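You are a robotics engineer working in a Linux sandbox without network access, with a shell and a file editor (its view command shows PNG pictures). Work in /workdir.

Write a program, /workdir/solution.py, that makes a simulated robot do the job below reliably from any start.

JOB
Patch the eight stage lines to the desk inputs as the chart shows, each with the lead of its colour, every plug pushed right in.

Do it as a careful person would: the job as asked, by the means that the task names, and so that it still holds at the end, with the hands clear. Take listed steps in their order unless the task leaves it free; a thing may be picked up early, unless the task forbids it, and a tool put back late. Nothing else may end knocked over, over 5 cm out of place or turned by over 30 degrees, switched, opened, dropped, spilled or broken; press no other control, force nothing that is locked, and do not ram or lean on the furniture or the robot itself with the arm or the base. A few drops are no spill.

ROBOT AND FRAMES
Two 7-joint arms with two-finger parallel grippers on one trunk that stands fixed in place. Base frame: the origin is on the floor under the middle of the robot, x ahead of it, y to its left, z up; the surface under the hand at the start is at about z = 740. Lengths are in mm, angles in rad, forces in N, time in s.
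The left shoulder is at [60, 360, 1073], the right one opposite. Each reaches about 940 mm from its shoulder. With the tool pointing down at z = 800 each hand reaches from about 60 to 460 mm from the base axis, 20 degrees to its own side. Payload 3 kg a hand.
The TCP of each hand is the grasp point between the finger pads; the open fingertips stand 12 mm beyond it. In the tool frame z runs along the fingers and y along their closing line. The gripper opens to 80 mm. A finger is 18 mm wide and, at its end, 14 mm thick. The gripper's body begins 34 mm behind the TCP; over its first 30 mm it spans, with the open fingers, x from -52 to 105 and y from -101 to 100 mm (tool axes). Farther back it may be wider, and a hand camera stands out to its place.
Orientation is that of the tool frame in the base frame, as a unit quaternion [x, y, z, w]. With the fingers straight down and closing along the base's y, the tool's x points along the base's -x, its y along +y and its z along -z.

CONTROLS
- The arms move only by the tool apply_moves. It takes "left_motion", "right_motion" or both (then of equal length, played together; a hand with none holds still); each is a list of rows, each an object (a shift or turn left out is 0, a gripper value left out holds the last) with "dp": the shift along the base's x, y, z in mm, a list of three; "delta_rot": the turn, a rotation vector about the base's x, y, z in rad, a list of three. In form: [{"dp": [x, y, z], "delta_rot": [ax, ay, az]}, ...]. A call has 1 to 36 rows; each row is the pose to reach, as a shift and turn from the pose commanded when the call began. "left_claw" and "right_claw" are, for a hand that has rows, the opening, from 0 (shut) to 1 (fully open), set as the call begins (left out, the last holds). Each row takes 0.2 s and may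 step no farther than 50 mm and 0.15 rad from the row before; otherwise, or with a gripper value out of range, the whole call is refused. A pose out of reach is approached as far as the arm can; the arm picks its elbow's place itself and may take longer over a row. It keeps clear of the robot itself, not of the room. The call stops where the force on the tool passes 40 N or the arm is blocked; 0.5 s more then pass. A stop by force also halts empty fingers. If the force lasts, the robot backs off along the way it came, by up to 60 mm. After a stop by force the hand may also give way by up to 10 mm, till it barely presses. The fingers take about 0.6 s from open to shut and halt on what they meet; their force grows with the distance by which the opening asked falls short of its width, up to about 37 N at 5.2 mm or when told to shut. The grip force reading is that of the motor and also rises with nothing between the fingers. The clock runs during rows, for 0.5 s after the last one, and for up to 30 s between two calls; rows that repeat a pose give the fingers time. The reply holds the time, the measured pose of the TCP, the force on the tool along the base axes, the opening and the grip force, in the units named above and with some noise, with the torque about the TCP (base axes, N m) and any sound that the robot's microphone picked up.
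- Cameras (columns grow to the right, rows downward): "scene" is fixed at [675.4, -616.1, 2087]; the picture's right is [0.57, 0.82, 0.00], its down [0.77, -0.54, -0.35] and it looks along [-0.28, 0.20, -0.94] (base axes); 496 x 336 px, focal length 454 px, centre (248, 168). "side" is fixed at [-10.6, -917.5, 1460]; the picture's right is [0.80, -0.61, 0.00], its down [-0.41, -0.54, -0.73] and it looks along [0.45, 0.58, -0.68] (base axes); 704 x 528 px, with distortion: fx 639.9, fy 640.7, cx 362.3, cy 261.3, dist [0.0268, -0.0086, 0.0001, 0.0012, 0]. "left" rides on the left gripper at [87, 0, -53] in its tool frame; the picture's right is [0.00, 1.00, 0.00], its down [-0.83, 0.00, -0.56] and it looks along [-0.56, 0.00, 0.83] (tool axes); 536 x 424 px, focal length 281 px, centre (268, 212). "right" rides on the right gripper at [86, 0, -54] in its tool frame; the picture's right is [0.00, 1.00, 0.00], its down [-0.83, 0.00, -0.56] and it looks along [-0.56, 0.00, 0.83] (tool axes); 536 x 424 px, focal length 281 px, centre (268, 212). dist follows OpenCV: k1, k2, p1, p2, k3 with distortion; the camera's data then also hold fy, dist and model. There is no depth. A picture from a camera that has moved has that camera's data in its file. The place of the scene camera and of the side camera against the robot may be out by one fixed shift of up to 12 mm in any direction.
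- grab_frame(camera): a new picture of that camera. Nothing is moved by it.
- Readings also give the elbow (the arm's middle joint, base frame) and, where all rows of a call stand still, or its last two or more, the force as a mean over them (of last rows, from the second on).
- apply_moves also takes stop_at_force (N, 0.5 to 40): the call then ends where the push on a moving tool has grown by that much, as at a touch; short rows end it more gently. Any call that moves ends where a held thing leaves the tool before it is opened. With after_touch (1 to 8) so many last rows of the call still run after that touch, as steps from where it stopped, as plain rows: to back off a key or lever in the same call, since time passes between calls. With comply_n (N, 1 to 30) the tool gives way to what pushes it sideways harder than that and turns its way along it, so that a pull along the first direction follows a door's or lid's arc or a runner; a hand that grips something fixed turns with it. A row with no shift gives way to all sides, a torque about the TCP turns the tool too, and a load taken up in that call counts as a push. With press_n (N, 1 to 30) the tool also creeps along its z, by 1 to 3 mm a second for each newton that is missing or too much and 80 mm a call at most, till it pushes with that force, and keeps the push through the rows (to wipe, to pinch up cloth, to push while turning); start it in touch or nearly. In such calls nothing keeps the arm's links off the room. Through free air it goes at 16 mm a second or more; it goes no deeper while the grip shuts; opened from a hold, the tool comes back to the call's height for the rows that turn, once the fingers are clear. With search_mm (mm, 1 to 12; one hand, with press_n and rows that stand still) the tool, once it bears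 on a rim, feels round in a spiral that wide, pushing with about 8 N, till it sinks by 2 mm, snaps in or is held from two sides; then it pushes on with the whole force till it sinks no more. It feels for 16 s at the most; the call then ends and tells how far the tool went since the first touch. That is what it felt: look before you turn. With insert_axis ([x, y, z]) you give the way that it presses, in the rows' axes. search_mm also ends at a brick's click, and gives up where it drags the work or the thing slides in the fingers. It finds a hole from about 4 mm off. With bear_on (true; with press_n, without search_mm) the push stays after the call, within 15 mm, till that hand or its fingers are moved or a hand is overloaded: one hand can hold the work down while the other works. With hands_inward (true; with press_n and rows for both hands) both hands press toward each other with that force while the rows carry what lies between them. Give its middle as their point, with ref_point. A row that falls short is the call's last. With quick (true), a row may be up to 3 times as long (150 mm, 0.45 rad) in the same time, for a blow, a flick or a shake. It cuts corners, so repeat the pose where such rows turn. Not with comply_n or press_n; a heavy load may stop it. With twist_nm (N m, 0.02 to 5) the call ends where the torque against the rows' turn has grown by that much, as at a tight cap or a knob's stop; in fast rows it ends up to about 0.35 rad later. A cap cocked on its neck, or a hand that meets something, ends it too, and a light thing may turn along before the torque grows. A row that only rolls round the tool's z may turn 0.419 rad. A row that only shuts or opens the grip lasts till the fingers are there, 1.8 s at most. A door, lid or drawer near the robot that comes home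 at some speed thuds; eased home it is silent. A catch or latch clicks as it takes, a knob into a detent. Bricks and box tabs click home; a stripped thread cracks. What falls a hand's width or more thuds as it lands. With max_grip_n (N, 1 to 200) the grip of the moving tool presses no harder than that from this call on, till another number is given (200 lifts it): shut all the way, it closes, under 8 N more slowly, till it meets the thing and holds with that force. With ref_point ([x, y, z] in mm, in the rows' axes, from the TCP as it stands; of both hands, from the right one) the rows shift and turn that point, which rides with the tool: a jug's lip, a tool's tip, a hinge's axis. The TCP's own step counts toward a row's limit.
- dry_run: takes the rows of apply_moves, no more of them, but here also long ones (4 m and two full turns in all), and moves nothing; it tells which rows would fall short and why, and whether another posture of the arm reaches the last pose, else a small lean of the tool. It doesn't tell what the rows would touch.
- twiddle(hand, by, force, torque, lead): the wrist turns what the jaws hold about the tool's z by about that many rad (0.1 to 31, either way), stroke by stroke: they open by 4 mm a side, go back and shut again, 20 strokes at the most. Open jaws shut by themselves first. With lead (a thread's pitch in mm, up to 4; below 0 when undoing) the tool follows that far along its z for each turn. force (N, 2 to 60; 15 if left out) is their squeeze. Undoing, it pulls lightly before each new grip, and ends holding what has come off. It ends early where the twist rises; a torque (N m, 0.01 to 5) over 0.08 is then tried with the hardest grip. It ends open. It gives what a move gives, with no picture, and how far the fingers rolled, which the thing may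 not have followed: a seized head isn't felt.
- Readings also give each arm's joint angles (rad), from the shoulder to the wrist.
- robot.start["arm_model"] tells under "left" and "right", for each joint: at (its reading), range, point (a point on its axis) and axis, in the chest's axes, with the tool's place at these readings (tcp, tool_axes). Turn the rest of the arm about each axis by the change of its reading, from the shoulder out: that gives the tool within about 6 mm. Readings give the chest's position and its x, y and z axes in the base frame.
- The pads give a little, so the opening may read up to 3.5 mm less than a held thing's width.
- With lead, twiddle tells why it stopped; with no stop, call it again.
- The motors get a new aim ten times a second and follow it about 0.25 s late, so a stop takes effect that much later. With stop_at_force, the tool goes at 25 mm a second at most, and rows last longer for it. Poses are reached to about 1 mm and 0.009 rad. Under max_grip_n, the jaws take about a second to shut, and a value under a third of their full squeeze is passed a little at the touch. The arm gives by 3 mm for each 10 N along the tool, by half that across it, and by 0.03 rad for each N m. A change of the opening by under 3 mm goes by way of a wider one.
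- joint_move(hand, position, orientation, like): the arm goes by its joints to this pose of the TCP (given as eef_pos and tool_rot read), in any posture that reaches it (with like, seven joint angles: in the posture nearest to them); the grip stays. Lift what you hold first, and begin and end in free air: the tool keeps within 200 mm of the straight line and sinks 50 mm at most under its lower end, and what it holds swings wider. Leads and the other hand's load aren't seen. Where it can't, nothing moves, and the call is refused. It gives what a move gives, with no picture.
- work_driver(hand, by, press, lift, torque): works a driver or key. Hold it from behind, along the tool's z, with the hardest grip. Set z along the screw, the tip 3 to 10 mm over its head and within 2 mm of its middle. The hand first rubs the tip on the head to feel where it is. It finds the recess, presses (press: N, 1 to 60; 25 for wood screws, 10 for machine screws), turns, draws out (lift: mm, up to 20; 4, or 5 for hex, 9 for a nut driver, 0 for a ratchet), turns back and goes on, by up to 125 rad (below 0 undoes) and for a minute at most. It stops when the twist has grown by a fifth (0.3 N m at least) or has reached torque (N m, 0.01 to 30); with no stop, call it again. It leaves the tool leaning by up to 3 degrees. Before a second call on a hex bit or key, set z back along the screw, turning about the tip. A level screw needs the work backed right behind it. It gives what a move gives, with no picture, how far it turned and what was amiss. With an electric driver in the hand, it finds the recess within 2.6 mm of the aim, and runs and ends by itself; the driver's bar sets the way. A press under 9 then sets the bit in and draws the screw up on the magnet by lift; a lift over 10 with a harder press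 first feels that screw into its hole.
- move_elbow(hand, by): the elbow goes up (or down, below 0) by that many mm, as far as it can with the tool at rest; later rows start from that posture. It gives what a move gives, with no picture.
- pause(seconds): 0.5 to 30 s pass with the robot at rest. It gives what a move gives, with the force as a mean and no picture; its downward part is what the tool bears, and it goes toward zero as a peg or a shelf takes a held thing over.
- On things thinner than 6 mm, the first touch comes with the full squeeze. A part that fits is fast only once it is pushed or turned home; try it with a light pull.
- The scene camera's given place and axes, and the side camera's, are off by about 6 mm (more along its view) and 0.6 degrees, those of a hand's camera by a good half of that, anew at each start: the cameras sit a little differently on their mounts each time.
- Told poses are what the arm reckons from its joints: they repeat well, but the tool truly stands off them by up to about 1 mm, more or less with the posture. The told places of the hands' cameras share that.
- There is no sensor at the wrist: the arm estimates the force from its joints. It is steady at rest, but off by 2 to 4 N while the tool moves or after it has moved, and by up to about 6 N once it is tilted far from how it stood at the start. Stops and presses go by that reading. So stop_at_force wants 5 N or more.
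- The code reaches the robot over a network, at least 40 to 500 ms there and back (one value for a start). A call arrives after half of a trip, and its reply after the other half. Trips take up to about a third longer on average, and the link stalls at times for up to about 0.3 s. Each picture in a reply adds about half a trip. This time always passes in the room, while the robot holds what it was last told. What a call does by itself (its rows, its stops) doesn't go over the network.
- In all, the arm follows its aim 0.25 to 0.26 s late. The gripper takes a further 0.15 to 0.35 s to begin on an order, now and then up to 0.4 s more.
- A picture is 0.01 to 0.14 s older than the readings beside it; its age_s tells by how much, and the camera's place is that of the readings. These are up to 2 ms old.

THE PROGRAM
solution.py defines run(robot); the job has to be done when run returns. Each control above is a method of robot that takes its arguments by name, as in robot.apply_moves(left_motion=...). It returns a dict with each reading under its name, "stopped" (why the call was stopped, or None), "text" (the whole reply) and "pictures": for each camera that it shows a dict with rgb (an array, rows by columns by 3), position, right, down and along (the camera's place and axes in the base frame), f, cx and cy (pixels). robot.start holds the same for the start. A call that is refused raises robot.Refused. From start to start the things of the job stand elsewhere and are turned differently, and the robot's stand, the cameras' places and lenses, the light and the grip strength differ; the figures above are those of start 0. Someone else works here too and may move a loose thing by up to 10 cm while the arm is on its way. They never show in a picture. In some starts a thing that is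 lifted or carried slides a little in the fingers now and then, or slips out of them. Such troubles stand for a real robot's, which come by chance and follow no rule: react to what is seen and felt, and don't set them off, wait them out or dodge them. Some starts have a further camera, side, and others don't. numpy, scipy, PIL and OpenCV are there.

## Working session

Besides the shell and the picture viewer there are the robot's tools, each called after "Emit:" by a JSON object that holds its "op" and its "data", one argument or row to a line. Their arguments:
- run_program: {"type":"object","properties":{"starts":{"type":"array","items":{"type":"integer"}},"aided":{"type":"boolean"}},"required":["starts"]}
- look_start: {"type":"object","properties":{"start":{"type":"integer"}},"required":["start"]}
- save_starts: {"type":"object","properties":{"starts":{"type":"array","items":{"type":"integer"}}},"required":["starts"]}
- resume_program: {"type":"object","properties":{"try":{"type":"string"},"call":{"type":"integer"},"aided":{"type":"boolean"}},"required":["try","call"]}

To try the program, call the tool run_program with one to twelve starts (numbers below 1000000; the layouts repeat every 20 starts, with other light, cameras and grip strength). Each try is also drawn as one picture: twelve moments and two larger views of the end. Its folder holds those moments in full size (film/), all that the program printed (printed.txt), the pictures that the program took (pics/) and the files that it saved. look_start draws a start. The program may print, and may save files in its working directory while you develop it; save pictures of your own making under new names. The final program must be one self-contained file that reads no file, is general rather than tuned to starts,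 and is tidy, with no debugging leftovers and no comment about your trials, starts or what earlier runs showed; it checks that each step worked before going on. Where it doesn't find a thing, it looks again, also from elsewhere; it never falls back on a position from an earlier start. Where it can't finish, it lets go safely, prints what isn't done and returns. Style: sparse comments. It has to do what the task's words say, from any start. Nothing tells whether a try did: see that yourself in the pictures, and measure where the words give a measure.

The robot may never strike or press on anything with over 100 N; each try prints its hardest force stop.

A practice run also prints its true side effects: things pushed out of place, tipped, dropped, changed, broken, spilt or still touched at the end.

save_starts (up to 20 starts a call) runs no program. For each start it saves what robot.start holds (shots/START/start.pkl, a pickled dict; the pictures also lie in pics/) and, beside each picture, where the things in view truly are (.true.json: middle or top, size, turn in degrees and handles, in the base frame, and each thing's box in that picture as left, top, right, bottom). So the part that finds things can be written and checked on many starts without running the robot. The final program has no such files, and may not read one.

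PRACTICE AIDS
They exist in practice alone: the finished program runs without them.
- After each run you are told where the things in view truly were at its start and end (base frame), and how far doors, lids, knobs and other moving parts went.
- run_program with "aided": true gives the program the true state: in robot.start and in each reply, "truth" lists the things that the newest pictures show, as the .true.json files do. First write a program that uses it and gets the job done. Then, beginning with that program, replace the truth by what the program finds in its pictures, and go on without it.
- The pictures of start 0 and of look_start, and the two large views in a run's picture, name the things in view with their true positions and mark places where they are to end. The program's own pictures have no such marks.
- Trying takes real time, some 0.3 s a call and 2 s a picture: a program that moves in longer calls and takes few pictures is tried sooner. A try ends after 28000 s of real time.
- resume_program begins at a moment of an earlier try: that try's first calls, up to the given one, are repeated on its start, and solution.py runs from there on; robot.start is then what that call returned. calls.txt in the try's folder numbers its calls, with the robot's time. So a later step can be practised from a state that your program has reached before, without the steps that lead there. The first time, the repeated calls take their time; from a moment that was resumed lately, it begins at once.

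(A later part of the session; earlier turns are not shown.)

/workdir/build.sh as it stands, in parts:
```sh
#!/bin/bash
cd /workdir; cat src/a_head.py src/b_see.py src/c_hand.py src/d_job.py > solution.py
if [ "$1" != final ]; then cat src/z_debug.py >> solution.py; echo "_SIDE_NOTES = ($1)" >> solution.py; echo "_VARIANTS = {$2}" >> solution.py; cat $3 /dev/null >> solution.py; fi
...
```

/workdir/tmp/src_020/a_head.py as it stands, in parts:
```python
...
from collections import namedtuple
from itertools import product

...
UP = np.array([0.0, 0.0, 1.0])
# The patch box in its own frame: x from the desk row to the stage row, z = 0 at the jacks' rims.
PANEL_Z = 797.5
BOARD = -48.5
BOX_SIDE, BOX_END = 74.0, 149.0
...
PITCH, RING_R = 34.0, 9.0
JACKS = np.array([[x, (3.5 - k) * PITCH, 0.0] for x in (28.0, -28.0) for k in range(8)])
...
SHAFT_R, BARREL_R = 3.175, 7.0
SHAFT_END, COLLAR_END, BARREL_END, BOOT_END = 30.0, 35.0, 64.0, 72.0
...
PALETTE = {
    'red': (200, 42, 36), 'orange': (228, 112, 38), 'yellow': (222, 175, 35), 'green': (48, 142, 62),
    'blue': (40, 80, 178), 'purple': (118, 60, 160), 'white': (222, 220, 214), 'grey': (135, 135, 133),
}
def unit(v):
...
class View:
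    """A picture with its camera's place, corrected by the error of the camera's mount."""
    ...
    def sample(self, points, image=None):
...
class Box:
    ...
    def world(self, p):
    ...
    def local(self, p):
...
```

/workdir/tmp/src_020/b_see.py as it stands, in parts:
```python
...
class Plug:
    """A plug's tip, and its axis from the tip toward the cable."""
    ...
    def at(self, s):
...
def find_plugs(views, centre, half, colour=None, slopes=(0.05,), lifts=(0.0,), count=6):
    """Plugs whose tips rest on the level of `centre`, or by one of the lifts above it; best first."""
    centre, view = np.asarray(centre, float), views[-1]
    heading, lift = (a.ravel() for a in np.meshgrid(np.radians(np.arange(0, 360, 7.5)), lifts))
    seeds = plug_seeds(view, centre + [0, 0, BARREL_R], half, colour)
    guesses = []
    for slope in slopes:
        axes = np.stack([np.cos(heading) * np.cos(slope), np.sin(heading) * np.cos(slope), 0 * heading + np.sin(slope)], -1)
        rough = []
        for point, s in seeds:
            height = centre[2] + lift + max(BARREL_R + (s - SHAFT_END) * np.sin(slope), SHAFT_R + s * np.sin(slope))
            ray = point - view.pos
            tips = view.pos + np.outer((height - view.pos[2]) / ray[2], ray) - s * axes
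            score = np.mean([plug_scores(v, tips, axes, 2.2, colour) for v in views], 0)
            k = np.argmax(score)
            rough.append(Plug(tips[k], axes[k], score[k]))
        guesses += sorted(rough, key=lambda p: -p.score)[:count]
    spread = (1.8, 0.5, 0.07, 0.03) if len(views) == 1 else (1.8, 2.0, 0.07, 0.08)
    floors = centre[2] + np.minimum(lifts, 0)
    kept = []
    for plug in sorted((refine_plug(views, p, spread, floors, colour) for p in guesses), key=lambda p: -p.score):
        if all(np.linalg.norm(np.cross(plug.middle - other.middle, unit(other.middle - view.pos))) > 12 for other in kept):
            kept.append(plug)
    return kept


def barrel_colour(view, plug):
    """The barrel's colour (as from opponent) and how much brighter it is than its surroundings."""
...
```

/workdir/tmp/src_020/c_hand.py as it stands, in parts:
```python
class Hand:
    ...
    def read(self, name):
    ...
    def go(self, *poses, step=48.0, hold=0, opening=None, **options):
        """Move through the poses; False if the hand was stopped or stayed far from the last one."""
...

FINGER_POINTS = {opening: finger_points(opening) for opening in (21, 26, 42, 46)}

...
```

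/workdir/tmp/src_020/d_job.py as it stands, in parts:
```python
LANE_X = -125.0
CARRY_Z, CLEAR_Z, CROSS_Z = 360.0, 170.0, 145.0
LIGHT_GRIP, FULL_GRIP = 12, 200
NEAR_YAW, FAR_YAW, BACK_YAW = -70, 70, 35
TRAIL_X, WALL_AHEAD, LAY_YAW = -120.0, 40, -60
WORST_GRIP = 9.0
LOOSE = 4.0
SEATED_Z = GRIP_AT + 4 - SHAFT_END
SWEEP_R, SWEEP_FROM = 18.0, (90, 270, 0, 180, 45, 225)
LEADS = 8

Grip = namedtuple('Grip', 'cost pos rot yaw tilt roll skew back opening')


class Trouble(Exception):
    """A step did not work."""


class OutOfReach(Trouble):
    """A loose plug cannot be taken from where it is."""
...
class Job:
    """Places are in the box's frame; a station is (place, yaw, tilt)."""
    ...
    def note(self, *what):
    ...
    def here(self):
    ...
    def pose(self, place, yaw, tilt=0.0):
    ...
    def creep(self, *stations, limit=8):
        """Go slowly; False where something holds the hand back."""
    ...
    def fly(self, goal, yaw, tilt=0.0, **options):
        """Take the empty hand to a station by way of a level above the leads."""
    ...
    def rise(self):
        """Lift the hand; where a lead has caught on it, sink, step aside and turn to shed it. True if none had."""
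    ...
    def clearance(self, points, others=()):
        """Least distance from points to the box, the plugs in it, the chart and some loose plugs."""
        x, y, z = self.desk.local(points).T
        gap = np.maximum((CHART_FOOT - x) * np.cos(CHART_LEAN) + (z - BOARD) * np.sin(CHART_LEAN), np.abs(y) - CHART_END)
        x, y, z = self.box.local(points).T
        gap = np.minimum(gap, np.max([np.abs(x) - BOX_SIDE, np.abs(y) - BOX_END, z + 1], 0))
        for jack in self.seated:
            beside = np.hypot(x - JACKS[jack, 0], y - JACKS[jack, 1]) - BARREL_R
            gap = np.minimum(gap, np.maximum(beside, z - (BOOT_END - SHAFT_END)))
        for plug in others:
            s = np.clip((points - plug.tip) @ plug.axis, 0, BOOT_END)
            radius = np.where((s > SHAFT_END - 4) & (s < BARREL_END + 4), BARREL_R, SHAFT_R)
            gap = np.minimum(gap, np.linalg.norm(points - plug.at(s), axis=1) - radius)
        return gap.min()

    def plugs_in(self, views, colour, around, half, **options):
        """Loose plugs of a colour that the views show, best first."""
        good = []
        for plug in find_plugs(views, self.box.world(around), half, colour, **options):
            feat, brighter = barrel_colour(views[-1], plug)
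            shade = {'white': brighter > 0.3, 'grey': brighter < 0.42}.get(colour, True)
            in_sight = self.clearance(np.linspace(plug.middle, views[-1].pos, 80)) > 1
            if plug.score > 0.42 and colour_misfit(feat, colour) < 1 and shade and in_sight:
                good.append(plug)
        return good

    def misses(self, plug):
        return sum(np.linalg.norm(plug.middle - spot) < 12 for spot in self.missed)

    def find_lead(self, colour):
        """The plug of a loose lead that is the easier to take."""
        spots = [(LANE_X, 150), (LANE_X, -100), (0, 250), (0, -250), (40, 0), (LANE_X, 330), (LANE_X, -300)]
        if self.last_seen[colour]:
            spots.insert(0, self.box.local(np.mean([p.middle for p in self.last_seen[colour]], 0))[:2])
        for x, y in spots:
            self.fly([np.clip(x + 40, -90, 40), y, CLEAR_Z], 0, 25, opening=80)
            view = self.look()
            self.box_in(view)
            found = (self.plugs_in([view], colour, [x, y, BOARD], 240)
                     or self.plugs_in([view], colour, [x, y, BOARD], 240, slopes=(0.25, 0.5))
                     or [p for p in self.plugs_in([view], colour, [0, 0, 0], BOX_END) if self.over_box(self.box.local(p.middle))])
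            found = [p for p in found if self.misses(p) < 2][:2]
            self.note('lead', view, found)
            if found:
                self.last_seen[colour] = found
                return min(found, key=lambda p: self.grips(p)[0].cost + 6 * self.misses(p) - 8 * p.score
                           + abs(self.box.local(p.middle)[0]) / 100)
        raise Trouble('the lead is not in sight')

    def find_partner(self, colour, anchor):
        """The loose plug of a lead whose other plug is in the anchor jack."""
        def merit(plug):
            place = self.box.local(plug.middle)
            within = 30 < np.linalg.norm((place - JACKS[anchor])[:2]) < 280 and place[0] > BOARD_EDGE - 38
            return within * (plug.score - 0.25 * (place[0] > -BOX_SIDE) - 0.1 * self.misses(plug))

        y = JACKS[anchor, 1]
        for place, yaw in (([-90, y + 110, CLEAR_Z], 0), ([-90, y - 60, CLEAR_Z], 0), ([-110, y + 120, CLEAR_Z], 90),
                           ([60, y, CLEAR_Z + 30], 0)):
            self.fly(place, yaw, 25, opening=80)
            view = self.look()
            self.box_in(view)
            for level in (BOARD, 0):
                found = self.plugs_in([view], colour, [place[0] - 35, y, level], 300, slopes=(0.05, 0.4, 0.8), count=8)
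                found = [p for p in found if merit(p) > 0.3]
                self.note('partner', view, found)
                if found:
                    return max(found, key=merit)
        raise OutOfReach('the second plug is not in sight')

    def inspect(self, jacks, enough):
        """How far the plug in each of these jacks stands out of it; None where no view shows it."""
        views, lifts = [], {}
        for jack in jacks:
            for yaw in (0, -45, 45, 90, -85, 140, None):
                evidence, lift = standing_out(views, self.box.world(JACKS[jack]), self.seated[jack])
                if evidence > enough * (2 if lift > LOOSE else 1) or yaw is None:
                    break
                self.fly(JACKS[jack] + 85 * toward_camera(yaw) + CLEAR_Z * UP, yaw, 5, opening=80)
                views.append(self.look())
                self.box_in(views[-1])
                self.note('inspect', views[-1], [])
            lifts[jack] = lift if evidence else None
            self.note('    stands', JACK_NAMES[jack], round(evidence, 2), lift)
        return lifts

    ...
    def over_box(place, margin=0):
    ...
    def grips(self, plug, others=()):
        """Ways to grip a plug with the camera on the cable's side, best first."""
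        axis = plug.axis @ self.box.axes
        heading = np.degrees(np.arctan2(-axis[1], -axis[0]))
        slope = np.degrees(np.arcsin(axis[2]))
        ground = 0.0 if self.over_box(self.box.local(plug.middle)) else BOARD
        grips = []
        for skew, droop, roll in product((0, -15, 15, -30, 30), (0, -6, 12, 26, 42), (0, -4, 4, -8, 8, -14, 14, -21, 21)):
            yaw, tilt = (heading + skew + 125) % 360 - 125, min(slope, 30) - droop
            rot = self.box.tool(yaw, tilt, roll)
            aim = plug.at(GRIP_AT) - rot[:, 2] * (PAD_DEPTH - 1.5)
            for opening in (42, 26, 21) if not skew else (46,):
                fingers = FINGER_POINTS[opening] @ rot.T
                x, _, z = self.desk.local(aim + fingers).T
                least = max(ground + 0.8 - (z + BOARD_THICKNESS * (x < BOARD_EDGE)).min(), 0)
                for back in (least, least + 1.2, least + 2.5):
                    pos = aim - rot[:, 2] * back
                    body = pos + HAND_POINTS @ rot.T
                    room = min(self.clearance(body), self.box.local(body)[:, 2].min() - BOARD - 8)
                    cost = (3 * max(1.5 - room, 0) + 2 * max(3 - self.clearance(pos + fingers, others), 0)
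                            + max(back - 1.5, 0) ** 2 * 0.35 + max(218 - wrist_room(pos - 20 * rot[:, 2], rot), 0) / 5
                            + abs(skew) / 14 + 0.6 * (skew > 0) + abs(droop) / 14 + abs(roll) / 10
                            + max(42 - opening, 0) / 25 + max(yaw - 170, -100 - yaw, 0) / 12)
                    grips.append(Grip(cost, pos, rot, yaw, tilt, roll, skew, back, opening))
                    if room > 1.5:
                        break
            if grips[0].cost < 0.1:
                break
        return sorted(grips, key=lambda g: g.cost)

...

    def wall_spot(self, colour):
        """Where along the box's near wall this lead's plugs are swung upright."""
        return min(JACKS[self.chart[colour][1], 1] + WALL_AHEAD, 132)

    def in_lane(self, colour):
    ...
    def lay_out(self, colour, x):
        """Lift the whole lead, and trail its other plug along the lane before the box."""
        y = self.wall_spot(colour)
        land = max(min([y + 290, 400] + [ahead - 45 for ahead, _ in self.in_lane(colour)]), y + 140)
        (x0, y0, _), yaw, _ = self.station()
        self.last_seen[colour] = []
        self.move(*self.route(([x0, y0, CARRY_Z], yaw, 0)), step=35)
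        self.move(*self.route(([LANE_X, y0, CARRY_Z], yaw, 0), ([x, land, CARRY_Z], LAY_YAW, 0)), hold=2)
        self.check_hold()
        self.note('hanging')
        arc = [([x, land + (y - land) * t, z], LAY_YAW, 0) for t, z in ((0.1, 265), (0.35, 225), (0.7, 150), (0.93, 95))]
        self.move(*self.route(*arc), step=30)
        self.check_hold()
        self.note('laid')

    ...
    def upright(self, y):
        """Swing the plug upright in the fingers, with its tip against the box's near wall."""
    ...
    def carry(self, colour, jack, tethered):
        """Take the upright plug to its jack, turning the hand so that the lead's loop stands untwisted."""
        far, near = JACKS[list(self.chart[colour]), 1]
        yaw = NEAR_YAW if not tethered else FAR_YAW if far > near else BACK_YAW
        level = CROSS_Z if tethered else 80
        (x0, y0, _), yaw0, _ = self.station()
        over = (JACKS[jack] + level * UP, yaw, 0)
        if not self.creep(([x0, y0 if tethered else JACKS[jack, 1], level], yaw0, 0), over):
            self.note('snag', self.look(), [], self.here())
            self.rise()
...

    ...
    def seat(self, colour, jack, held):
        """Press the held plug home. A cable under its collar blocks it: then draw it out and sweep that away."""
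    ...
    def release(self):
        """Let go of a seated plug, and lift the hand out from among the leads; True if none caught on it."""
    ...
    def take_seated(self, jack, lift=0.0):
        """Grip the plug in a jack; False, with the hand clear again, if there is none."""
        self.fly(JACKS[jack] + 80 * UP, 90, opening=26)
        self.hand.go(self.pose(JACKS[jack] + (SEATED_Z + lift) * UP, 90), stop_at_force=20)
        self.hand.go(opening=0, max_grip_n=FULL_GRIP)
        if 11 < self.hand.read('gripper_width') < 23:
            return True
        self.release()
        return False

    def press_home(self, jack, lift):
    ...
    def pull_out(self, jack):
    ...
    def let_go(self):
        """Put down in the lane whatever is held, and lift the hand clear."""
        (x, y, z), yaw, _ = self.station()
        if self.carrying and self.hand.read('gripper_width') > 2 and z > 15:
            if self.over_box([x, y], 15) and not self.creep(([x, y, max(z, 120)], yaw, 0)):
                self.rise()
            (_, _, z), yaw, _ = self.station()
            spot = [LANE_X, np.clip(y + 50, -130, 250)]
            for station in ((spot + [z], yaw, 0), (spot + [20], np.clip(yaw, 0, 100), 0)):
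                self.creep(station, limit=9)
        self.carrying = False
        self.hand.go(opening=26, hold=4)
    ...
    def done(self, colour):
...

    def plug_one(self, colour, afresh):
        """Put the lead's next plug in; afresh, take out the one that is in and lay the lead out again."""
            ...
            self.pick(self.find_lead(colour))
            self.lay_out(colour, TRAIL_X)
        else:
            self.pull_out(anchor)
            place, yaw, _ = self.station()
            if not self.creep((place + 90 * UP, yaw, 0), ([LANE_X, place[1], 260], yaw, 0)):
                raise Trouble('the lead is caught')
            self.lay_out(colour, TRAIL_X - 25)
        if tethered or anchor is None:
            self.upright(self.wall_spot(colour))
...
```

View /workdir/tmp/o.png

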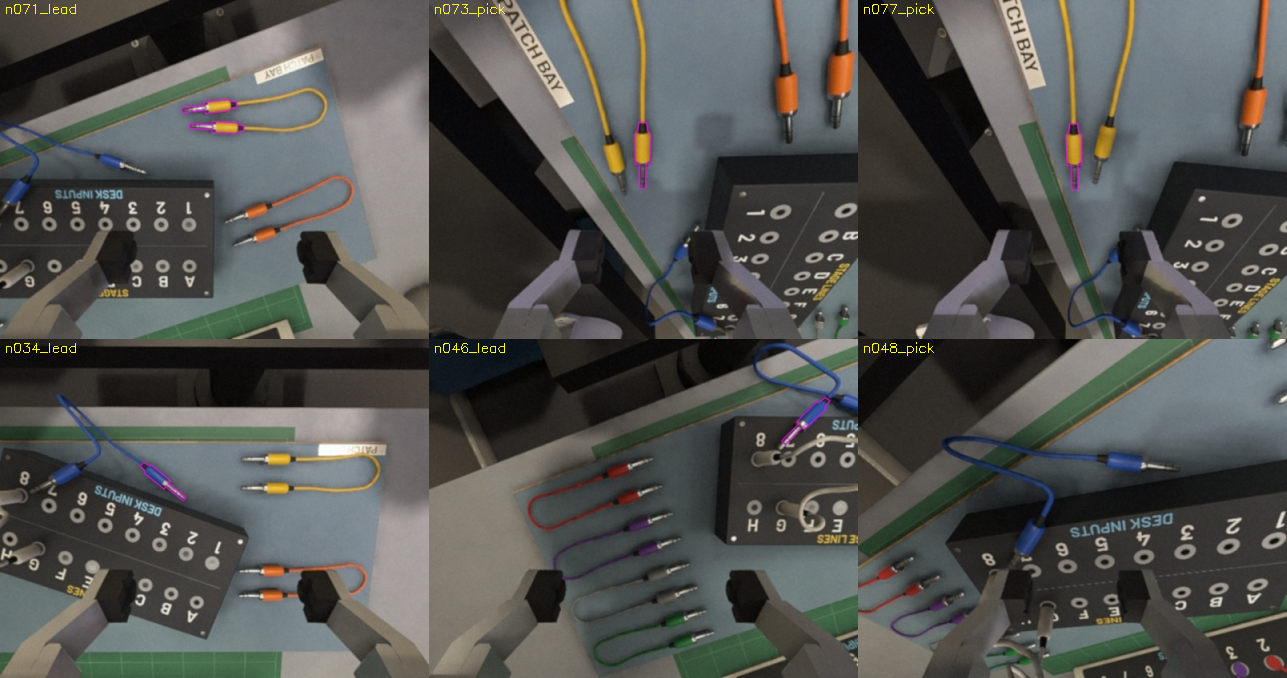

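```bash
cd /workdir && diff -q src/d_job.py tmp/src_020/d_job.py; cat > t21.py <<'E'
import sys,pickle,glob,numpy as np
exec(open('src/a_head.py').read()+open('src/b_see.py').read())
for d in ['016_start0','016_start3','016_start13','016_start16','018_start20','018_start22','018_start24','018_start27','020_start41','020_start42','020_start45','020_start46']:
    out=[]
    for f in sorted(glob.glob(f'runs/{d}/n*_partner.pkl'))[:3]:
        o=pickle.load(open(f,'rb')); v=View(o['pictures']['right'],o['mount']); bx=Box(*o['box'])
        pan=bx.world(np.array([[[x,y,-1] for x in (-60,-8,8,62)] for y in range(0,140,10)])); brd=bx.world(np.array([[[x,y,BOARD] for x in (-100,-120,-140,-160)] for y in range(-50,200,10)]))
        out.append(np.median(v.sample(brd)[...,0])-np.median(v.sample(pan)[...,0]))
    br={}
    for f in sorted(glob.glob(f'runs/{d}/n*_pick.pkl')):
        o=pickle.load(open(f,'rb')); v=View(o['pictures']['right'],o['mount'])
        for t,a,s,c in o['plugs'][:1]:
            if c in('white','grey'): br.setdefault(c,[]).append(round(float(barrel_colour(v,Plug(t,a))[1]),2))
    print(d,np.round(out,2),br)
E
python3 t21.py
```

```text
016_start0 [0.4  0.4  0.46] {'white': [0.53, 0.57, 0.59, 0.57, 0.71, 0.61], 'grey': [0.18, 0.08, 0.07]}
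016_start3 [0.61 0.6  0.58] {'white': [0.58, 0.61], 'grey': [0.15, 0.16]}
016_start13 [0.45 0.44 0.49] {'white': [0.6, 0.66], 'grey': [0.17, 0.17]}
016_start16 [0.43 0.41 0.48] {'white': [0.58, 0.61], 'grey': [0.15, 0.12]}
018_start20 [0.43 0.49 0.5 ] {'white': [0.51, 0.73, 0.61, 0.67], 'grey': [0.17, 0.14]}
018_start22 [0.41 0.48 0.48] {'white': [0.58, 0.74, 0.65], 'grey': [0.2, 0.14]}
018_start24 [0.57 0.57 0.56] {'white': [0.6, 0.69, 0.61], 'grey': [0.19, 0.15]}
018_start27 [0.55 0.44 0.44] {'white': [0.57, 0.82, 0.63], 'grey': [0.19, 0.19]}
020_start41 [0.6  0.49 0.59] {'white': [0.57, 0.61, 0.77, 0.54], 'grey': [0.2, 0.15]}
020_start42 [0.44 0.54 0.4 ] {'white': [0.52, 0.82, 0.64], 'grey': [0.23, 0.14]}
020_start45 [0.56 0.54 0.56] {'white': [0.45, 0.7], 'grey': [0.19, 0.37]}
020_start46 [0.65 0.63 0.5 ] {'white': [0.57, 0.56], 'grey': [0.18, 0.21]}
```

```bash
cd /workdir && cat > tmp/edit1.py <<'E'
import re
p='src/d_job.py'; s=open(p).read()
def rep(a,b,n=1):
    global s
    assert s.count(a)==n,(a,s.count(a))
    s=s.replace(a,b)
rep("""NEAR_YAW, FAR_YAW, BACK_YAW = -70, 70, 35
TRAIL_X, WALL_AHEAD, LAY_YAW = -120.0, 40, -60
""","""FAR_YAW, BACK_YAW = 70, 35
AFRESH_X = -148.0
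""")
rep("""Grip = namedtuple('Grip', 'cost pos rot yaw tilt roll skew back opening')
""","""Grip = namedtuple('Grip', 'cost pos rot yaw tilt roll skew back opening')

# How a lead's first plug is brought in: the hand's x and yaw while it trails the other plug along the lane,
# how far ahead of the jack it swings the plug upright, and its yaw at the jack.
Style = namedtuple('Style', 'trail_x trail_yaw ahead yaw')
IN_THE_OPEN, ALONG_THE_WALL = Style(-120, -60, 40, -70), Style(-133, -60, 40, -70)
UNDER_A_LOOP = Style(-100, -60, 40, -30)
""")
rep("""            feat, brighter = barrel_colour(views[-1], plug)
""","""            feat, brighter = barrel_colour(views[-1], plug)
            brighter -= PANEL_SHADE * self.over_box(self.box.local(plug.middle))
""")
rep("""    def misses(self, plug):""","""    def plugs_about(self, view, colour, spot, half, **options):
        \"\"\"Loose plugs on the board or on the box, each on the level that fits it better; best first.\"\"\"
        on_box = [p for p in self.plugs_in([view], colour, [0, 0, 0], BOX_END + 30, **options)
                  if self.over_box(self.box.local(p.at(SHAFT_END)), 5) and not self.in_jack(view, p)]
        found = self.plugs_in([view], colour, [*spot, BOARD], half, **options) + on_box
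        return distinct(view, found)

    def in_jack(self, view, plug):
        \"\"\"Whether what looks like a loose plug is one that stands in a jack.\"\"\"
        barrels = [self.box.world(JACKS[jack] + 20 * UP) for jack, colour in self.seated.items() if colour == plug.colour
                   or {colour, plug.colour} == {'white', 'grey'}]
        return any(apart(view, plug.middle, barrel) < 14 for barrel in barrels)

    def misses(self, plug):""")
rep("""            found = (self.plugs_in([view], colour, [x, y, BOARD], 240)
                     or self.plugs_in([view], colour, [x, y, BOARD], 240, slopes=(0.25, 0.5))
                     or [p for p in self.plugs_in([view], colour, [0, 0, 0], BOX_END) if self.over_box(self.box.local(p.middle))])
""","""            found = self.plugs_about(view, colour, (x, y), 240, slopes=(0.05, 0.4))
""")
rep("""            for level in (BOARD, 0):
                found = self.plugs_in([view], colour, [place[0] - 35, y, level], 300, slopes=(0.05, 0.4, 0.8), count=8)
                found = [p for p in found if merit(p) > 0.3]
                self.note('partner', view, found)
                if found:
                    return max(found, key=merit)
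""","""            found = self.plugs_about(view, colour, (place[0] - 35, y), 300, slopes=(0.05, 0.4, 0.8), count=8)
            found = sorted((p for p in found if merit(p) > 0.3), key=merit, reverse=True)
            self.note('partner', view, found)
            if found:
                return found[0]
""")
rep("""            radius = np.where((s > SHAFT_END - 4) & (s < BARREL_END + 4), BARREL_R, SHAFT_R)
            gap = np.minimum(gap, np.linalg.norm(points - plug.at(s), axis=1) - radius)
""","""            radius = np.where((s > SHAFT_END - 4) & (s < BARREL_END + 4), BARREL_R, SHAFT_R)
            gap = np.minimum(gap, np.linalg.norm(points - plug.at(s), axis=1) - radius + LOOSE_GIVE)
""")
rep("LOOSE = 4.0\n","LOOSE = 4.0\nLOOSE_GIVE = 2.5\n")
rep("for opening in (42, 26, 21) if not skew else (46,):","for opening in (42, 26, 21, 18) if not skew else (46,):")
rep("+ max(42 - opening, 0) / 25 + max(yaw - 170, -100 - yaw, 0) / 12)","+ max(42 - opening, 0) / 25 + (opening < 20) + max(abs(yaw + self.box.yaw - 35) - 135, 0) / 12)")
rep("""    def wall_spot(self, colour):
        \"\"\"Where along the box's near wall this lead's plugs are swung upright.\"\"\"
        return min(JACKS[self.chart[colour][1], 1] + WALL_AHEAD, 132)
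""","""    def style(self, colour):
        \"\"\"A hand that stays nearly square to the box pushes the loops of other leads back from the jack.\"\"\"
        y = JACKS[self.chart[colour][1], 1]
        if any(np.prod(JACKS[list(self.chart[other]), 1] - y) < 0 for other in PALETTE if self.done(other)):
            return UNDER_A_LOOP
        return ALONG_THE_WALL if y < -2 * PITCH else IN_THE_OPEN

    def wall_spot(self, colour):
        \"\"\"Where along the box's near wall this lead's plugs are swung upright.\"\"\"
        ahead = self.style(colour).ahead if self.chart[colour][1] not in self.seated else 40
        return min(JACKS[self.chart[colour][1], 1] + ahead, 132)
""")
rep("""        y = self.wall_spot(colour)
        land =""","""        y, trail_yaw = self.wall_spot(colour), self.style(colour).trail_yaw
        land =""")
rep("([x, land, CARRY_Z], LAY_YAW, 0)","([x, land, CARRY_Z], trail_yaw, 0)")
rep("z], LAY_YAW, 0) for t","z], trail_yaw, 0) for t")
rep("yaw = NEAR_YAW if not tethered","yaw = self.style(colour).yaw if not tethered")
rep("self.lay_out(colour, TRAIL_X)","self.lay_out(colour, self.style(colour).trail_x)")
rep("""            self.pull_out(anchor)
            place, yaw, _ = self.station()
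            if not self.creep((place + 90 * UP, yaw, 0), ([LANE_X, place[1], 260], yaw, 0)):
                raise Trouble('the lead is caught')
            self.lay_out(colour, TRAIL_X - 25)
""","""            self.take_back(colour, anchor)
""")
rep("""    def plug_one(self, colour, afresh):""","""    def take_back(self, colour, jack):
        \"\"\"Take a lead's only plug out again and lay the lead out anew; a lead that is caught goes back in.\"\"\"
        self.pull_out(jack)
        place, yaw, _ = self.station()
        if not self.creep((place + 90 * UP, yaw, 0), ([LANE_X, place[1], 260], yaw, 0), limit=6):
            self.creep((np.r_[place[:2], max(self.here()[2] - 40, place[2])], yaw, 0), (place, yaw, 0), limit=14)
            self.seat(colour, jack, [])
            raise Trouble('the lead is caught')
        self.lay_out(colour, AFRESH_X)

    def plug_one(self, colour, afresh):""")
rep("""        \"\"\"Grip the plug in a jack; False, with the hand clear again, if there is none.\"\"\"
        self.fly(JACKS[jack] + 80 * UP, 90, opening=26)
        self.hand.go(self.pose(JACKS[jack] + (SEATED_Z + lift) * UP, 90), stop_at_force=20)
        self.hand.go(opening=0, max_grip_n=FULL_GRIP)
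        if 11 < self.hand.read('gripper_width') < 23:
            return True
        self.release()
        return False
""","""        \"\"\"Grip the plug in a jack, with no cable beside it; False, with the hand clear again, if there is none.\"\"\"
        for yaw, opening in ((90, 26), (-65, 21), (40, 20), (125, 21)):
            self.fly(JACKS[jack] + 80 * UP, yaw, opening=opening)
            self.hand.go(self.pose(JACKS[jack] + (SEATED_Z + lift) * UP, yaw), stop_at_force=20)
            self.hand.go(opening=0, max_grip_n=FULL_GRIP)
            width = self.hand.read('gripper_width')
            self.note('took', yaw, width)
            if 11 < width < 13.9:
                return True
            low = self.here()[2] < SEATED_Z + lift + 6
            self.release()
            if width <= 11 and low:
                return False
        raise Trouble('cables are in the way of the plug')
""")
rep("""                for jack in jacks:
                    self.press_home(jack, lifts[jack] or 0.0)
""","""                for jack in jacks:
                    with suppress(Trouble):
                        self.press_home(jack, lifts[jack] or 0.0)
""")
rep("""        \"\"\"Put down in the lane whatever is held, and lift the hand clear.\"\"\"
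        (x, y, z), yaw, _ = self.station()
        if self.carrying and self.hand.read('gripper_width') > 2 and z > 15:
            if self.over_box([x, y], 15) and not self.creep(([x, y, max(z, 120)], yaw, 0)):
                self.rise()
            (_, _, z), yaw, _ = self.station()
            spot = [LANE_X, np.clip(y + 50, -130, 250)]
            for station in ((spot + [z], yaw, 0), (spot + [20], np.clip(yaw, 0, 100), 0)):
                self.creep(station, limit=9)
""","""        \"\"\"Put down whatever is held, in the lane unless its lead is caught, and lift the hand clear.\"\"\"
        (x, y, z), yaw, _ = self.station()
        if self.carrying and self.hand.read('gripper_width') > 2 and z > 15:
            level = min(max(z, 100 * self.over_box([x, y], 15)), max(z - 40, 100))
            if self.creep(([x, y, level], yaw, 0), limit=6) and self.hand.read('force')[2] > -5:
                self.creep(([LANE_X, np.clip(y + 50, -130, 250), level], yaw, 0), limit=6)
            x, y, _ = self.here()
            self.creep(([x, y, 66 if self.over_box([x, y], 15) else 20], np.clip(yaw, 0, 100), 0), limit=9)
""")
open(p,'w').write(s)

p='src/b_see.py'; s=open(p).read()
rep("""    kept = []
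    for plug in sorted((refine_plug(views, p, spread, floors, colour) for p in guesses), key=lambda p: -p.score):
        if all(np.linalg.norm(np.cross(plug.middle - other.middle, unit(other.middle - view.pos))) > 12 for other in kept):
            kept.append(plug)
    return kept
""","""    return distinct(view, [refine_plug(views, p, spread, floors, colour) for p in guesses])


def apart(view, a, b):
    \"\"\"Distance of two points across the line of sight.\"\"\"
    return np.linalg.norm(np.cross(a - b, unit(b - view.pos)))


def distinct(view, plugs):
    \"\"\"The best of each group of plugs that are in the same place in the picture, best first.\"\"\"
    kept = []
    for plug in sorted(plugs, key=lambda p: -p.score):
        if all(apart(view, plug.middle, other.middle) > 12 for other in kept):
            kept.append(plug)
    return kept
""")
open(p,'w').write(s)

p='src/a_head.py'; s=open(p).read()
rep("from itertools","from contextlib import suppress\nfrom itertools")
rep("PANEL_Z = 797.5\n","PANEL_Z, PANEL_SHADE = 797.5, 0.45\n")
open(p,'w').write(s)
p='src/c_hand.py'; s=open(p).read()
rep("(21, 26, 42, 46)","(18, 21, 26, 42, 46)")
open(p,'w').write(s)
E
python3 tmp/edit1.py && ./build.sh "" "" && cat > t22.py <<'E'
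import sys,pickle,glob,os,time,numpy as np
from multiprocessing import Pool
os.makedirs('/workdir/tmp/mock',exist_ok=True); os.chdir('/workdir/tmp/mock')
exec(open('/workdir/solution.py').read())
CH={'red': (0, 9), 'orange': (1, 8), 'yellow': (5, 11), 'green': (2, 12), 'blue': (4, 14), 'purple': (3, 10), 'white': (6, 15), 'grey': (7, 13)}
def mk(o):
    j=Job.__new__(Job); j.mount=o['mount']; j.box=j.desk=Box(*o['box']); j.seated=o['seated']; j.missed=[]; j.chart=CH; return j
def d(j,ps): return [(tuple(int(v) for v in j.box.local(p.middle)),round(np.degrees(np.arctan2(-p.axis[1],-p.axis[0]))),round(p.score,2)) for p in ps]
def one(a):
    f,c=a
    o=pickle.load(open(f,'rb')); j=mk(o); v=View(o['pictures']['right'],o['mount'])
    p=j.box.local(o['pose'][0]); t=time.time()
    if 'partner' in f: new=j.plugs_about(v,c,(p[0]-35,p[1]-110),300,slopes=(.05,.4,.8),count=8)
    else: new=j.plugs_about(v,c,(p[0]-40,p[1]),240,slopes=(.05,.4))
    return f"{f[14:-4]} {c} {time.time()-t:.1f}s old {d(j,[Plug(*x) for x in o['plugs']])} new {d(j,new)}"
if __name__=='__main__':
    jobs=[]
    for r in sys.argv[1:]:
        c=None
        for l in open(f'/workdir/runs/{r}/log.txt'):
            if l.startswith('=====') and 'insp' not in l: c=l.split()[1]
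            w=l.split(' ')[0]
            if w.endswith(('_lead','_partner')): jobs.append((f'/workdir/runs/{r}/{w}.pkl',c))
    with Pool(4) as P:
        for l in P.imap(one,jobs): print(l)
E
nproc; python3 t22.py 020_start41 | cut -c1-260 | sed 's/020_start//' | head -60
```

```text
2
41/n001_lead white 1.3s old [((-77, 235, -40), -91, 0.63), ((-39, 234, -40), -89, 0.61)] new [((-77, 235, -40), -91, 0.63), ((-39, 234, -40), -89, 0.61)]
41/n005_partner white 2.6s old [((-175, -79, -26), -153, 0.61)] new [((-174, -79, -26), -153, 0.61), ((-49, -42, 38), -31, 0.47), ((-49, -18, 39), 17, 0.45)]
41/n013_partner white 2.1s old [((-101, -23, -39), 112, 0.63)] new [((-100, -23, -40), 112, 0.63), ((25, 14, 21), 5, 0.42)]
41/n020_partner white 2.9s old [((-145, -6, -40), 120, 0.61)] new [((-145, -6, -40), 120, 0.61), ((24, 14, 22), 5, 0.42), ((-49, -76, 38), 5, 0.42)]
41/n024_lead blue 1.6s old [((115, 235, -40), -87, 0.56), ((77, 234, -41), -90, 0.54)] new [((115, 235, -40), -88, 0.56), ((77, 234, -41), -90, 0.54)]
41/n028_partner blue 1.9s old [((-103, 71, -26), 100, 0.54)] new [((-102, 75, -40), 103, 0.54)]
41/n034_lead blue 1.3s old [((-101, 11, -41), 50, 0.55)] new [((-76, -68, 7), -63, 0.64), ((-101, 11, -41), 50, 0.55)]
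41/n038_lead blue 1.5s old [((-101, 11, -40), 50, 0.56)] new [((-76, -68, 7), -64, 0.6), ((-101, 11, -40), 50, 0.56)]
41/n042_lead blue 1.5s old [] new [((-76, -68, 7), -63, 0.6), ((-101, 11, -39), 50, 0.56)]
41/n043_lead blue 1.0s old [] new [((-77, -67, 7), -65, 0.64), ((-101, 12, -40), 51, 0.58)]
41/n044_lead blue 1.4s old [] new [((-102, 11, -40), 52, 0.57), ((-75, -67, 7), -62, 0.53)]
41/n045_lead blue 1.3s old [] new [((-102, 11, -41), 50, 0.63)]
41/n046_lead blue 1.4s old [((-89, -32, -40), -63, 0.61)] new [((-76, -67, 7), -65, 0.63)]
41/n050_lead blue 0.5s old [] new [((-76, -67, 8), -63, 0.59), ((-102, 8, -26), 51, 0.57)]
41/n051_lead blue 1.3s old [] new [((-77, -67, 7), -65, 0.64), ((-101, 11, -40), 51, 0.59)]
41/n052_lead blue 1.0s old [] new [((-102, 11, -40), 52, 0.58), ((-75, -67, 7), -62, 0.53)]
41/n053_lead blue 1.2s old [] new [((-101, 11, -41), 50, 0.63)]
41/n054_lead blue 1.3s old [((-90, -31, -41), -64, 0.61)] new [((-76, -67, 7), -65, 0.62)]
41/n058_lead blue 1.4s old [] new [((-76, -68, 7), -63, 0.58), ((-101, 11, -39), 51, 0.56)]
41/n059_lead blue 0.8s old [] new [((-77, -67, 7), -64, 0.63), ((-101, 11, -40), 51, 0.6)]
41/n060_lead blue 1.5s old [] new [((-101, 12, -41), 50, 0.58), ((-76, -67, 7), -62, 0.54)]
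41/n061_lead blue 1.4s old [] new [((-102, 11, -41), 50, 0.63)]
41/n062_lead blue 0.7s old [] new [((-76, -67, 7), -65, 0.62)]
41/n063_lead blue 1.2s old [((-88, -80, -40), -64, 0.53)] new [((-102, 11, -40), 52, 0.56), ((-88, -80, -40), -63, 0.53)]
41/n067_lead yellow 1.1s old [((-177, 157, -41), -91, 0.65), ((-142, 171, -41), -91, 0.63)] new [((-177, 157, -40), -91, 0.65), ((-142, 171, -41), -90, 0.62)]
41/n071_lead yellow 1.4s old [((-173, 158, -41), -104, 0.64), ((-145, 167, -41), -113, 0.64)] new [((-173, 158, -41), -104, 0.64), ((-145, 167, -41), -113, 0.64)]
41/n075_lead yellow 1.1s old [((-173, 158, -40), -104, 0.64), ((-146, 167, -41), -112, 0.63)] new [((-173, 158, -41), -104, 0.64), ((-146, 167, -41), -112, 0.63)]
41/n079_lead yellow 1.4s old [((-146, 168, -41), -112, 0.65), ((-173, 158, -41), -104, 0.64)] new [((-145, 168, -41), -113, 0.65), ((-173, 158, -41), -104, 0.64)]
41/n083_lead yellow 1.5s old [((-173, 158, -41), -104, 0.64)] new [((-173, 158, -41), -104, 0.64), ((-145, 167, -40), -112, 0.64)]
41/n087_lead yellow 1.3s old [] new [((-173, 157, -41), -103, 0.65), ((-145, 167, -41), -112, 0.65)]
41/n088_lead yellow 0.8s old [] new [((-146, 167, -41), -113, 0.64), ((-173, 157, -41), -104, 0.64)]
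41/n089_lead yellow 1.2s old [] new [((-175, 153, -40), 69, 0.61), ((-145, 163, -40), 78, 0.57)]
41/n090_lead yellow 1.2s old [] new [((-146, 167, -41), -115, 0.68), ((63, 34, 8), -118, 0.46), ((-166, 155, -26), 120, 0.44)]
41/n091_lead yellow 1.1s old [((63, 4, 8), 75, 0.43)] new [((63, 4, 8), 75, 0.43)]
41/n095_lead yellow 1.1s old [] new [((-145, 168, -41), -112, 0.7)]
41/n096_lead yellow 1.1s old [] new [((-145, 167, -41), -113, 0.64), ((-173, 158, -41), -104, 0.64)]
41/n097_lead yellow 1.2s old [] new [((-174, 152, -40), 69, 0.61), ((-144, 163, -41), 76, 0.56)]
41/n098_lead yellow 1.2s old [] new [((-146, 168, -41), -114, 0.67), ((-178, 160, -40), 134, 0.47), ((63, 35, 8), -117, 0.45)]
41/n099_lead yellow 1.2s old [] new []
41/n100_lead yellow 1.1s old [] new [((-146, 169, -41), -112, 0.69)]
41/n101_lead yellow 0.9s old [] new [((-173, 157, -41), -104, 0.69), ((-146, 167, -41), -112, 0.68)]
41/n102_lead yellow 1.1s old [] new []
41/n104_lead yellow 1.2s old [] new [((-146, 169, -41), -111, 0.69), ((62, -23, 7), 69, 0.42)]
41/n105_lead yellow 1.1s old [] new [((-172, 158, -40), -105, 0.64), ((-146, 167, -41), -113, 0.64)]
41/n106_lead yellow 1.2s old [] new [((-174, 153, -40), 69, 0.58), ((-144, 164, -41), 78, 0.53)]
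41/n107_lead yellow 1.2s old [] new [((-145, 167, -41), -114, 0.68), ((63, 34, 7), -116, 0.45), ((-167, 163, -26), 138, 0.44)]
41/n108_lead yellow 1.1s old [((63, 7, 7), 76, 0.45), ((63, -34, 7), 75, 0.42)] new [((63, 7, 7), 76, 0.45), ((63, -34, 7), 75, 0.42)]
41/n112_lead grey 1.3s old [((167, -215, -40), 90, 0.52), ((131, -229, -41), 90, 0.52)] new [((131, -229, -41), 89, 0.52), ((-141, -95, -41), 30, 0.5), ((-45, -95, 8), 127, 0.49), ((155, -217, -26), 81, 0.49), ((-70, -37, 7), -9, 0.45), ((-104, -60, -
41/n116_partner grey 2.4s old [((-127, 89, -39), 76, 0.5)] new [((-127, 90, -39), 76, 0.5), ((-15, 212, -28), -122, 0.46), ((11, -11, 21), -22, 0.44), ((-15, 185, -40), 56, 0.44), ((-49, -15, 7), 161, 0.43)]
41/n126_lead green 0.9s old [((240, -189, -41), 89, 0.61), ((204, -202, -40), 91, 0.6)] new [((204, -202, -40), 91, 0.6)]
41/n130_partner green 2.3s old [((-117, 151, -26), 93, 0.57)] new [((-117, 151, -26), 93, 0.57)]
41/n136_lead purple 0.7s old [((58, -257, -40), 89, 0.59), ((93, -244, -40), 88, 0.58)] new [((58, -256, -40), 89, 0.59), ((93, -244, -41), 89, 0.58)]
41/n141_partner purple 2.1s old [((-121, 213, -40), 132, 0.6)] new [((-121, 213, -40), 132, 0.6)]
41/n145_lead red 1.1s old [((20, -270, -40), 89, 0.6), ((-15, -283, -40), 90, 0.6)] new [((-15, -283, -40), 90, 0.6), ((20, -270, -40), 89, 0.6)]
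41/n151_partner red 2.1s old [((-207, 178, -27), 122, 0.61)] new [((-207, 178, -26), 123, 0.61)]
41/n155_lead orange 1.2s old [((-31, 211, -41), -91, 0.62), ((3, 224, -41), -90, 0.62)] new [((-31, 211, -41), -91, 0.62), ((3, 224, -41), -90, 0.62)]
41/n159_partner orange 1.9s old [((-105, 255, -41), 133, 0.62)] new [((-105, 255, -40), 133, 0.62)]
41/n182_lead blue 1.3s old [((-101, 10, -39), 51, 0.58)] new [((-101, 10, -39), 51, 0.58), ((-76, -74, 23), -56, 0.55)]
41/n186_lead blue 1.2s old [((-101, 11, -40), 50, 0.57)] new [((-74, -74, 7), -61, 0.6), ((-101, 11, -40), 50, 0.57)]
41/n190_lead blue 1.2s old [] new [((-75, -74, 8), -63, 0.6), ((-101, 11, -40), 50, 0.55)]
```

```bash
cd /workdir && cat > tmp/edit2.py <<'E'
p='src/d_job.py'; s=open(p).read()
def rep(a,b,n=1):
    global s
    assert s.count(a)==n,(a,s.count(a))
    s=s.replace(a,b)
rep("""                  if self.over_box(self.box.local(p.at(SHAFT_END)), 5) and not self.in_jack(view, p)]""",
"""                  if p.score > 0.51 and self.over_box(self.box.local(p.at(SHAFT_END)), 5) and not self.in_jack(view, p)]""")
rep("""            found = self.plugs_about(view, colour, (x, y), 240, slopes=(0.05, 0.4))
""","""            found = (self.plugs_about(view, colour, (x, y), 240)
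                     or self.plugs_about(view, colour, (x, y), 240, slopes=(0.25, 0.5)))
""")
rep("""        barrels = [self.box.world(JACKS[jack] + 20 * UP) for jack, colour in self.seated.items() if colour == plug.colour
                   or {colour, plug.colour} == {'white', 'grey'}]
        return any(apart(view, plug.middle, barrel) < 14 for barrel in barrels)
""","""        return any(apart(view, plug.middle, self.box.world(JACKS[jack] + 20 * UP)) < 14
                   for jack, colour in self.seated.items() if {colour, plug.colour} <= {colour, 'white', 'grey'})
""")
open(p,'w').write(s)
E
python3 tmp/edit2.py && sed -i "s/if {colour, plug.colour} <= {colour, 'white', 'grey'})/if colour == plug.colour or {colour, plug.colour} == {'white', 'grey'})/" src/d_job.py && ./build.sh "" "" && sed -i "s/else: new=j.plugs_about(v,c,(p\[0\]-40,p\[1\]),240,slopes=(.05,.4))/else: new=j.plugs_about(v,c,j.box.local(np.mean([Plug(*x).middle for x in o['plugs']],0))[:2] if o['plugs'] else (p[0]-40,p[1]),240)/; s/Pool(4)/Pool(2)/" t22.py && python3 t22.py 020_start42 020_start45 020_start46 016_start0 016_start13 018_start22| grep -E 'grey|white|yellow' | cut -c1-250 | sed -E 's/0[0-9]+_start//; s/[ ,]+/ /g'
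```

```text
42/n001_lead white 0.3s old [((-77 235 -40) -89 0.66) ((-39 235 -40) -89 0.65)] new [((-77 235 -40) -89 0.66) ((-39 235 -40) -89 0.65)]
42/n005_partner white 1.1s old [((-102 61 -27) 103 0.62)] new [((-102 61 -26) 103 0.62)]
42/n010_partner white 1.1s old [((-116 -19 -40) 120 0.66)] new [((-116 -19 -40) 120 0.66)]
42/n022_lead yellow 0.3s old [((-156 235 -40) -90 0.61) ((-116 235 -40) -89 0.6)] new [((-156 235 -40) -90 0.61) ((-116 235 -40) -89 0.6)]
42/n026_partner yellow 1.1s old [((-122 174 -26) 122 0.65)] new [((-122 174 -27) 122 0.65)]
42/n033_lead grey 0.3s old [((0 -234 -39) 90 0.55) ((39 -234 -39) 88 0.52)] new [((0 -234 -39) 90 0.55) ((39 -234 -39) 88 0.52) ((-133 -211 -39) -36 0.44)]
42/n038_partner grey 1.1s old [((-125 121 -39) 124 0.51)] new [((-125 121 -39) 124 0.51)]
45/n001_lead white 0.3s old [((-78 234 -40) -91 0.66) ((-40 234 -40) -89 0.66)] new [((-78 234 -40) -91 0.66) ((-40 234 -40) -89 0.66)]
45/n005_partner white 1.1s old [((-109 53 -26) 112 0.62)] new [((-109 53 -26) 112 0.62) ((104 -171 -26) 35 0.43)]
45/n019_lead yellow 0.3s old [((-156 235 -40) -90 0.64) ((-117 234 -40) -90 0.62)] new [((-156 235 -41) -90 0.64) ((-117 234 -40) -90 0.62)]
45/n023_partner yellow 1.1s old [((-121 176 -26) 121 0.61)] new [((-121 176 -26) 121 0.62)]
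45/n027_lead grey 0.3s old [((0 -234 -39) 91 0.53) ((38 -234 -40) 90 0.53)] new [((0 -234 -39) 91 0.53) ((38 -234 -39) 90 0.53)]
45/n031_partner grey 1.1s old [((118 -48 -41) -69 0.62) ((-177 58 -41) 172 0.59)] new [((118 -48 -41) -68 0.62) ((-177 57 -41) 171 0.59) ((43 -172 -25) 128 0.48) ((-228 79 -40) 87 0.46)]
46/n001_lead white 0.3s old [((-40 235 -41) -91 0.67) ((-78 235 -41) -90 0.66)] new [((-40 235 -41) -91 0.67) ((-78 235 -41) -90 0.66)]
46/n005_partner white 1.1s old [((-109 56 -27) 113 0.65)] new [((-109 56 -26) 113 0.65)]
46/n019_lead yellow 0.3s old [((-156 235 -41) -90 0.65) ((-117 235 -40) -89 0.65)] new [((-156 235 -41) -90 0.65) ((-117 235 -40) -89 0.65)]
46/n023_partner yellow 1.1s old [((-129 179 -27) 121 0.67)] new [((-129 179 -26) 121 0.67)]
46/n027_lead grey 0.3s old [((37 -234 -39) 88 0.58) ((0 -234 -39) 89 0.55)] new [((37 -234 -39) 88 0.58) ((49 15 7) 107 0.57) ((0 -234 -39) 89 0.55) ((-125 -212 -40) -135 0.43)]
46/n031_partner grey 1.1s old [((-175 52 -39) 173 0.58) ((124 -99 -41) -92 0.58)] new [((-175 52 -39) 173 0.58) ((124 -99 -41) -92 0.58) ((63 -21 24) 85 0.55) ((28 -190 -40) -23 0.53) ((97 -109 -27) -59 0.51)
0/n001_lead white 0.3s old [((-78 234 -40) -90 0.64) ((-40 234 -40) -90 0.63)] new [((-78 234 -40) -90 0.63) ((-40 234 -39) -90 0.62)]
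0/n007_partner white 1.1s old [((-179 -29 -26) 120 0.67)] new [((-180 -29 -27) 121 0.64)]
0/n010_partner white 1.1s old [((-179 -29 -26) 120 0.67)] new [((-179 -29 -26) 120 0.64)]
0/n014_lead white 0.3s old [((-111 -58 -40) -159 0.66) ((-196 -6 -41) 101 0.63)] new [((-111 -59 -41) -160 0.65) ((-196 -6 -40) 101 0.62)]
0/n021_partner white 1.1s old [((-118 58 -25) 104 0.62)] new [((-117 64 -40) 107 0.61)]
0/n024_partner white 1.1s old [((-118 64 -40) 108 0.62)] new [((-117 64 -40) 108 0.62)]
0/n061_lead yellow 0.3s old [((-156 234 -41) -90 0.63) ((-118 234 -40) -90 0.63)] new [((-118 234 -41) -90 0.63) ((-156 234 -40) -90 0.63)]
0/n066_partner yellow 1.1s old [((-180 115 -25) 117 0.65)] new [((-180 114 -26) 120 0.62)]
0/n071_lead grey 0.3s old [((37 -234 -40) 88 0.53) ((0 -234 -39) 90 0.52)] new [((44 -18 8) 52 0.57) ((-43 -56 7) 144 0.53) ((37 -234 -39) 89 0.51) ((0 -234 -39) 90 0.5)]
0/n076_partner grey 1.1s old [((104 -60 -24) -71 0.6) ((-183 46 -42) 114 0.59) ((116 -2 -40) -54 0.5)] new [((55 -48 7) 68 0.56) ((104 -59 -25) -67 0.56) ((-183 47 -40) 113 0.54) ((85 -244 -24) -115 0.44)]
0/n079_partner grey 1.1s old [((104 -60 -24) -74 0.61) ((-183 46 -41) 114 0.59)] new [((117 -68 -41) 106 0.56) ((55 -48 7) 68 0.56) ((-181 47 -27) 116 0.54)]
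0/n082_partner grey 1.1s old [((-183 46 -41) 114 0.6) ((117 -70 -40) 94 0.59) ((116 -2 -40) -54 0.5)] new [((-184 47 -40) 113 0.56) ((105 -59 -25) -65 0.56) ((59 -46 7) -85 0.55)]
0/n085_partner grey 1.1s old [((104 -59 -25) -69 0.6) ((-183 46 -41) 113 0.59)] new [((-182 47 -27) 115 0.55) ((56 -48 7) 69 0.55) ((117 -69 -40) 100 0.55) ((37 -178 -24) -174 0.44)]
0/n088_partner grey 1.0s old [((-184 46 -42) 113 0.59)] new [((57 -49 7) 70 0.56) ((-184 48 -40) 113 0.55) ((117 -69 -41) 100 0.55)]
0/n091_partner grey 1.0s old [((117 -69 -40) 97 0.59)] new [((56 -48 7) 71 0.56) ((117 -68 -41) 105 0.56) ((-184 48 -41) 113 0.55)]
13/n001_lead white 0.3s old [((-77 234 -40) -90 0.71) ((-39 234 -40) -88 0.68)] new [((-77 234 -40) -90 0.7) ((-39 234 -40) -88 0.68)]
13/n006_partner white 1.1s old [((-166 -75 -9) 136 0.71)] new [((-170 -80 -40) 126 0.67)]
13/n021_lead yellow 0.3s old [((-156 234 -40) -91 0.68) ((-117 234 -40) -88 0.67)] new [((-156 234 -40) -91 0.67) ((-117 234 -40) -88 0.66)]
13/n026_partner yellow 1.0s old [((-126 185 -41) 118 0.71)] new [((-127 185 -39) 119 0.68)]
13/n031_lead grey 0.3s old [((37 -234 -40) 88 0.58) ((0 -234 -40) 88 0.55)] new [((37 -234 -40) 88 0.56) ((0 -234 -40) 88 0.55) ((-42 -45 7) 139 0.54) ((47 13 7) 84 0.52)]
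13/n040_partner grey 1.1s old [((-181 31 -42) 121 0.65) ((91 -35 -8) 22 0.64) ((-220 75 -9) 111 0.53)] new [((-179 32 -27) 123 0.63) ((92 -36 -10) 22 0.61) ((56 -40 8) -68 0.57) ((-1 -104 9) -21 0.57) ((-228
22/n001_lead white 0.3s old [((-40 234 -41) -91 0.62) ((-78 234 -39) -91 0.62)] new [((-40 234 -41) -91 0.62) ((-78 234 -40) -91 0.62)]
22/n006_partner white 1.1s old [((-97 55 -26) 91 0.61)] new [((-96 56 -27) 92 0.58)]
22/n012_partner white 1.1s old [((-89 -23 -26) 98 0.62)] new [((-87 -24 -40) 101 0.62)]
22/n015_partner white 1.1s old [((-89 -23 -26) 97 0.62)] new [((-86 -24 -40) 101 0.63)]
22/n021_partner white 1.1s old [((-123 29 -25) 91 0.64)] new [((-122 32 -39) 94 0.65)]
22/n056_lead yellow 0.3s old [((-156 235 -40) -90 0.63) ((-118 235 -40) -88 0.61)] new [((-157 234 -41) -90 0.62) ((-118 235 -40) -88 0.61)]
22/n062_partner yellow 1.1s old [((-116 185 -39) 119 0.63)] new [((-117 181 -26) 116 0.65)]
22/n068_lead grey 0.3s old [((0 -234 -38) 90 0.52) ((37 -233 -38) 88 0.52)] new [((14 -69 7) -172 0.53) ((-40 -54 8) 126 0.52) ((0 -234 -39) 90 0.51) ((37 -233 -39) 88 0.5)]
22/n078_partner grey 1.1s old [((-131 126 -39) 103 0.53)] new [((-132 126 -39) 103 0.52) ((27 -29 8) -55 0.52) ((89 -97 -9) -37 0.45)]
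```

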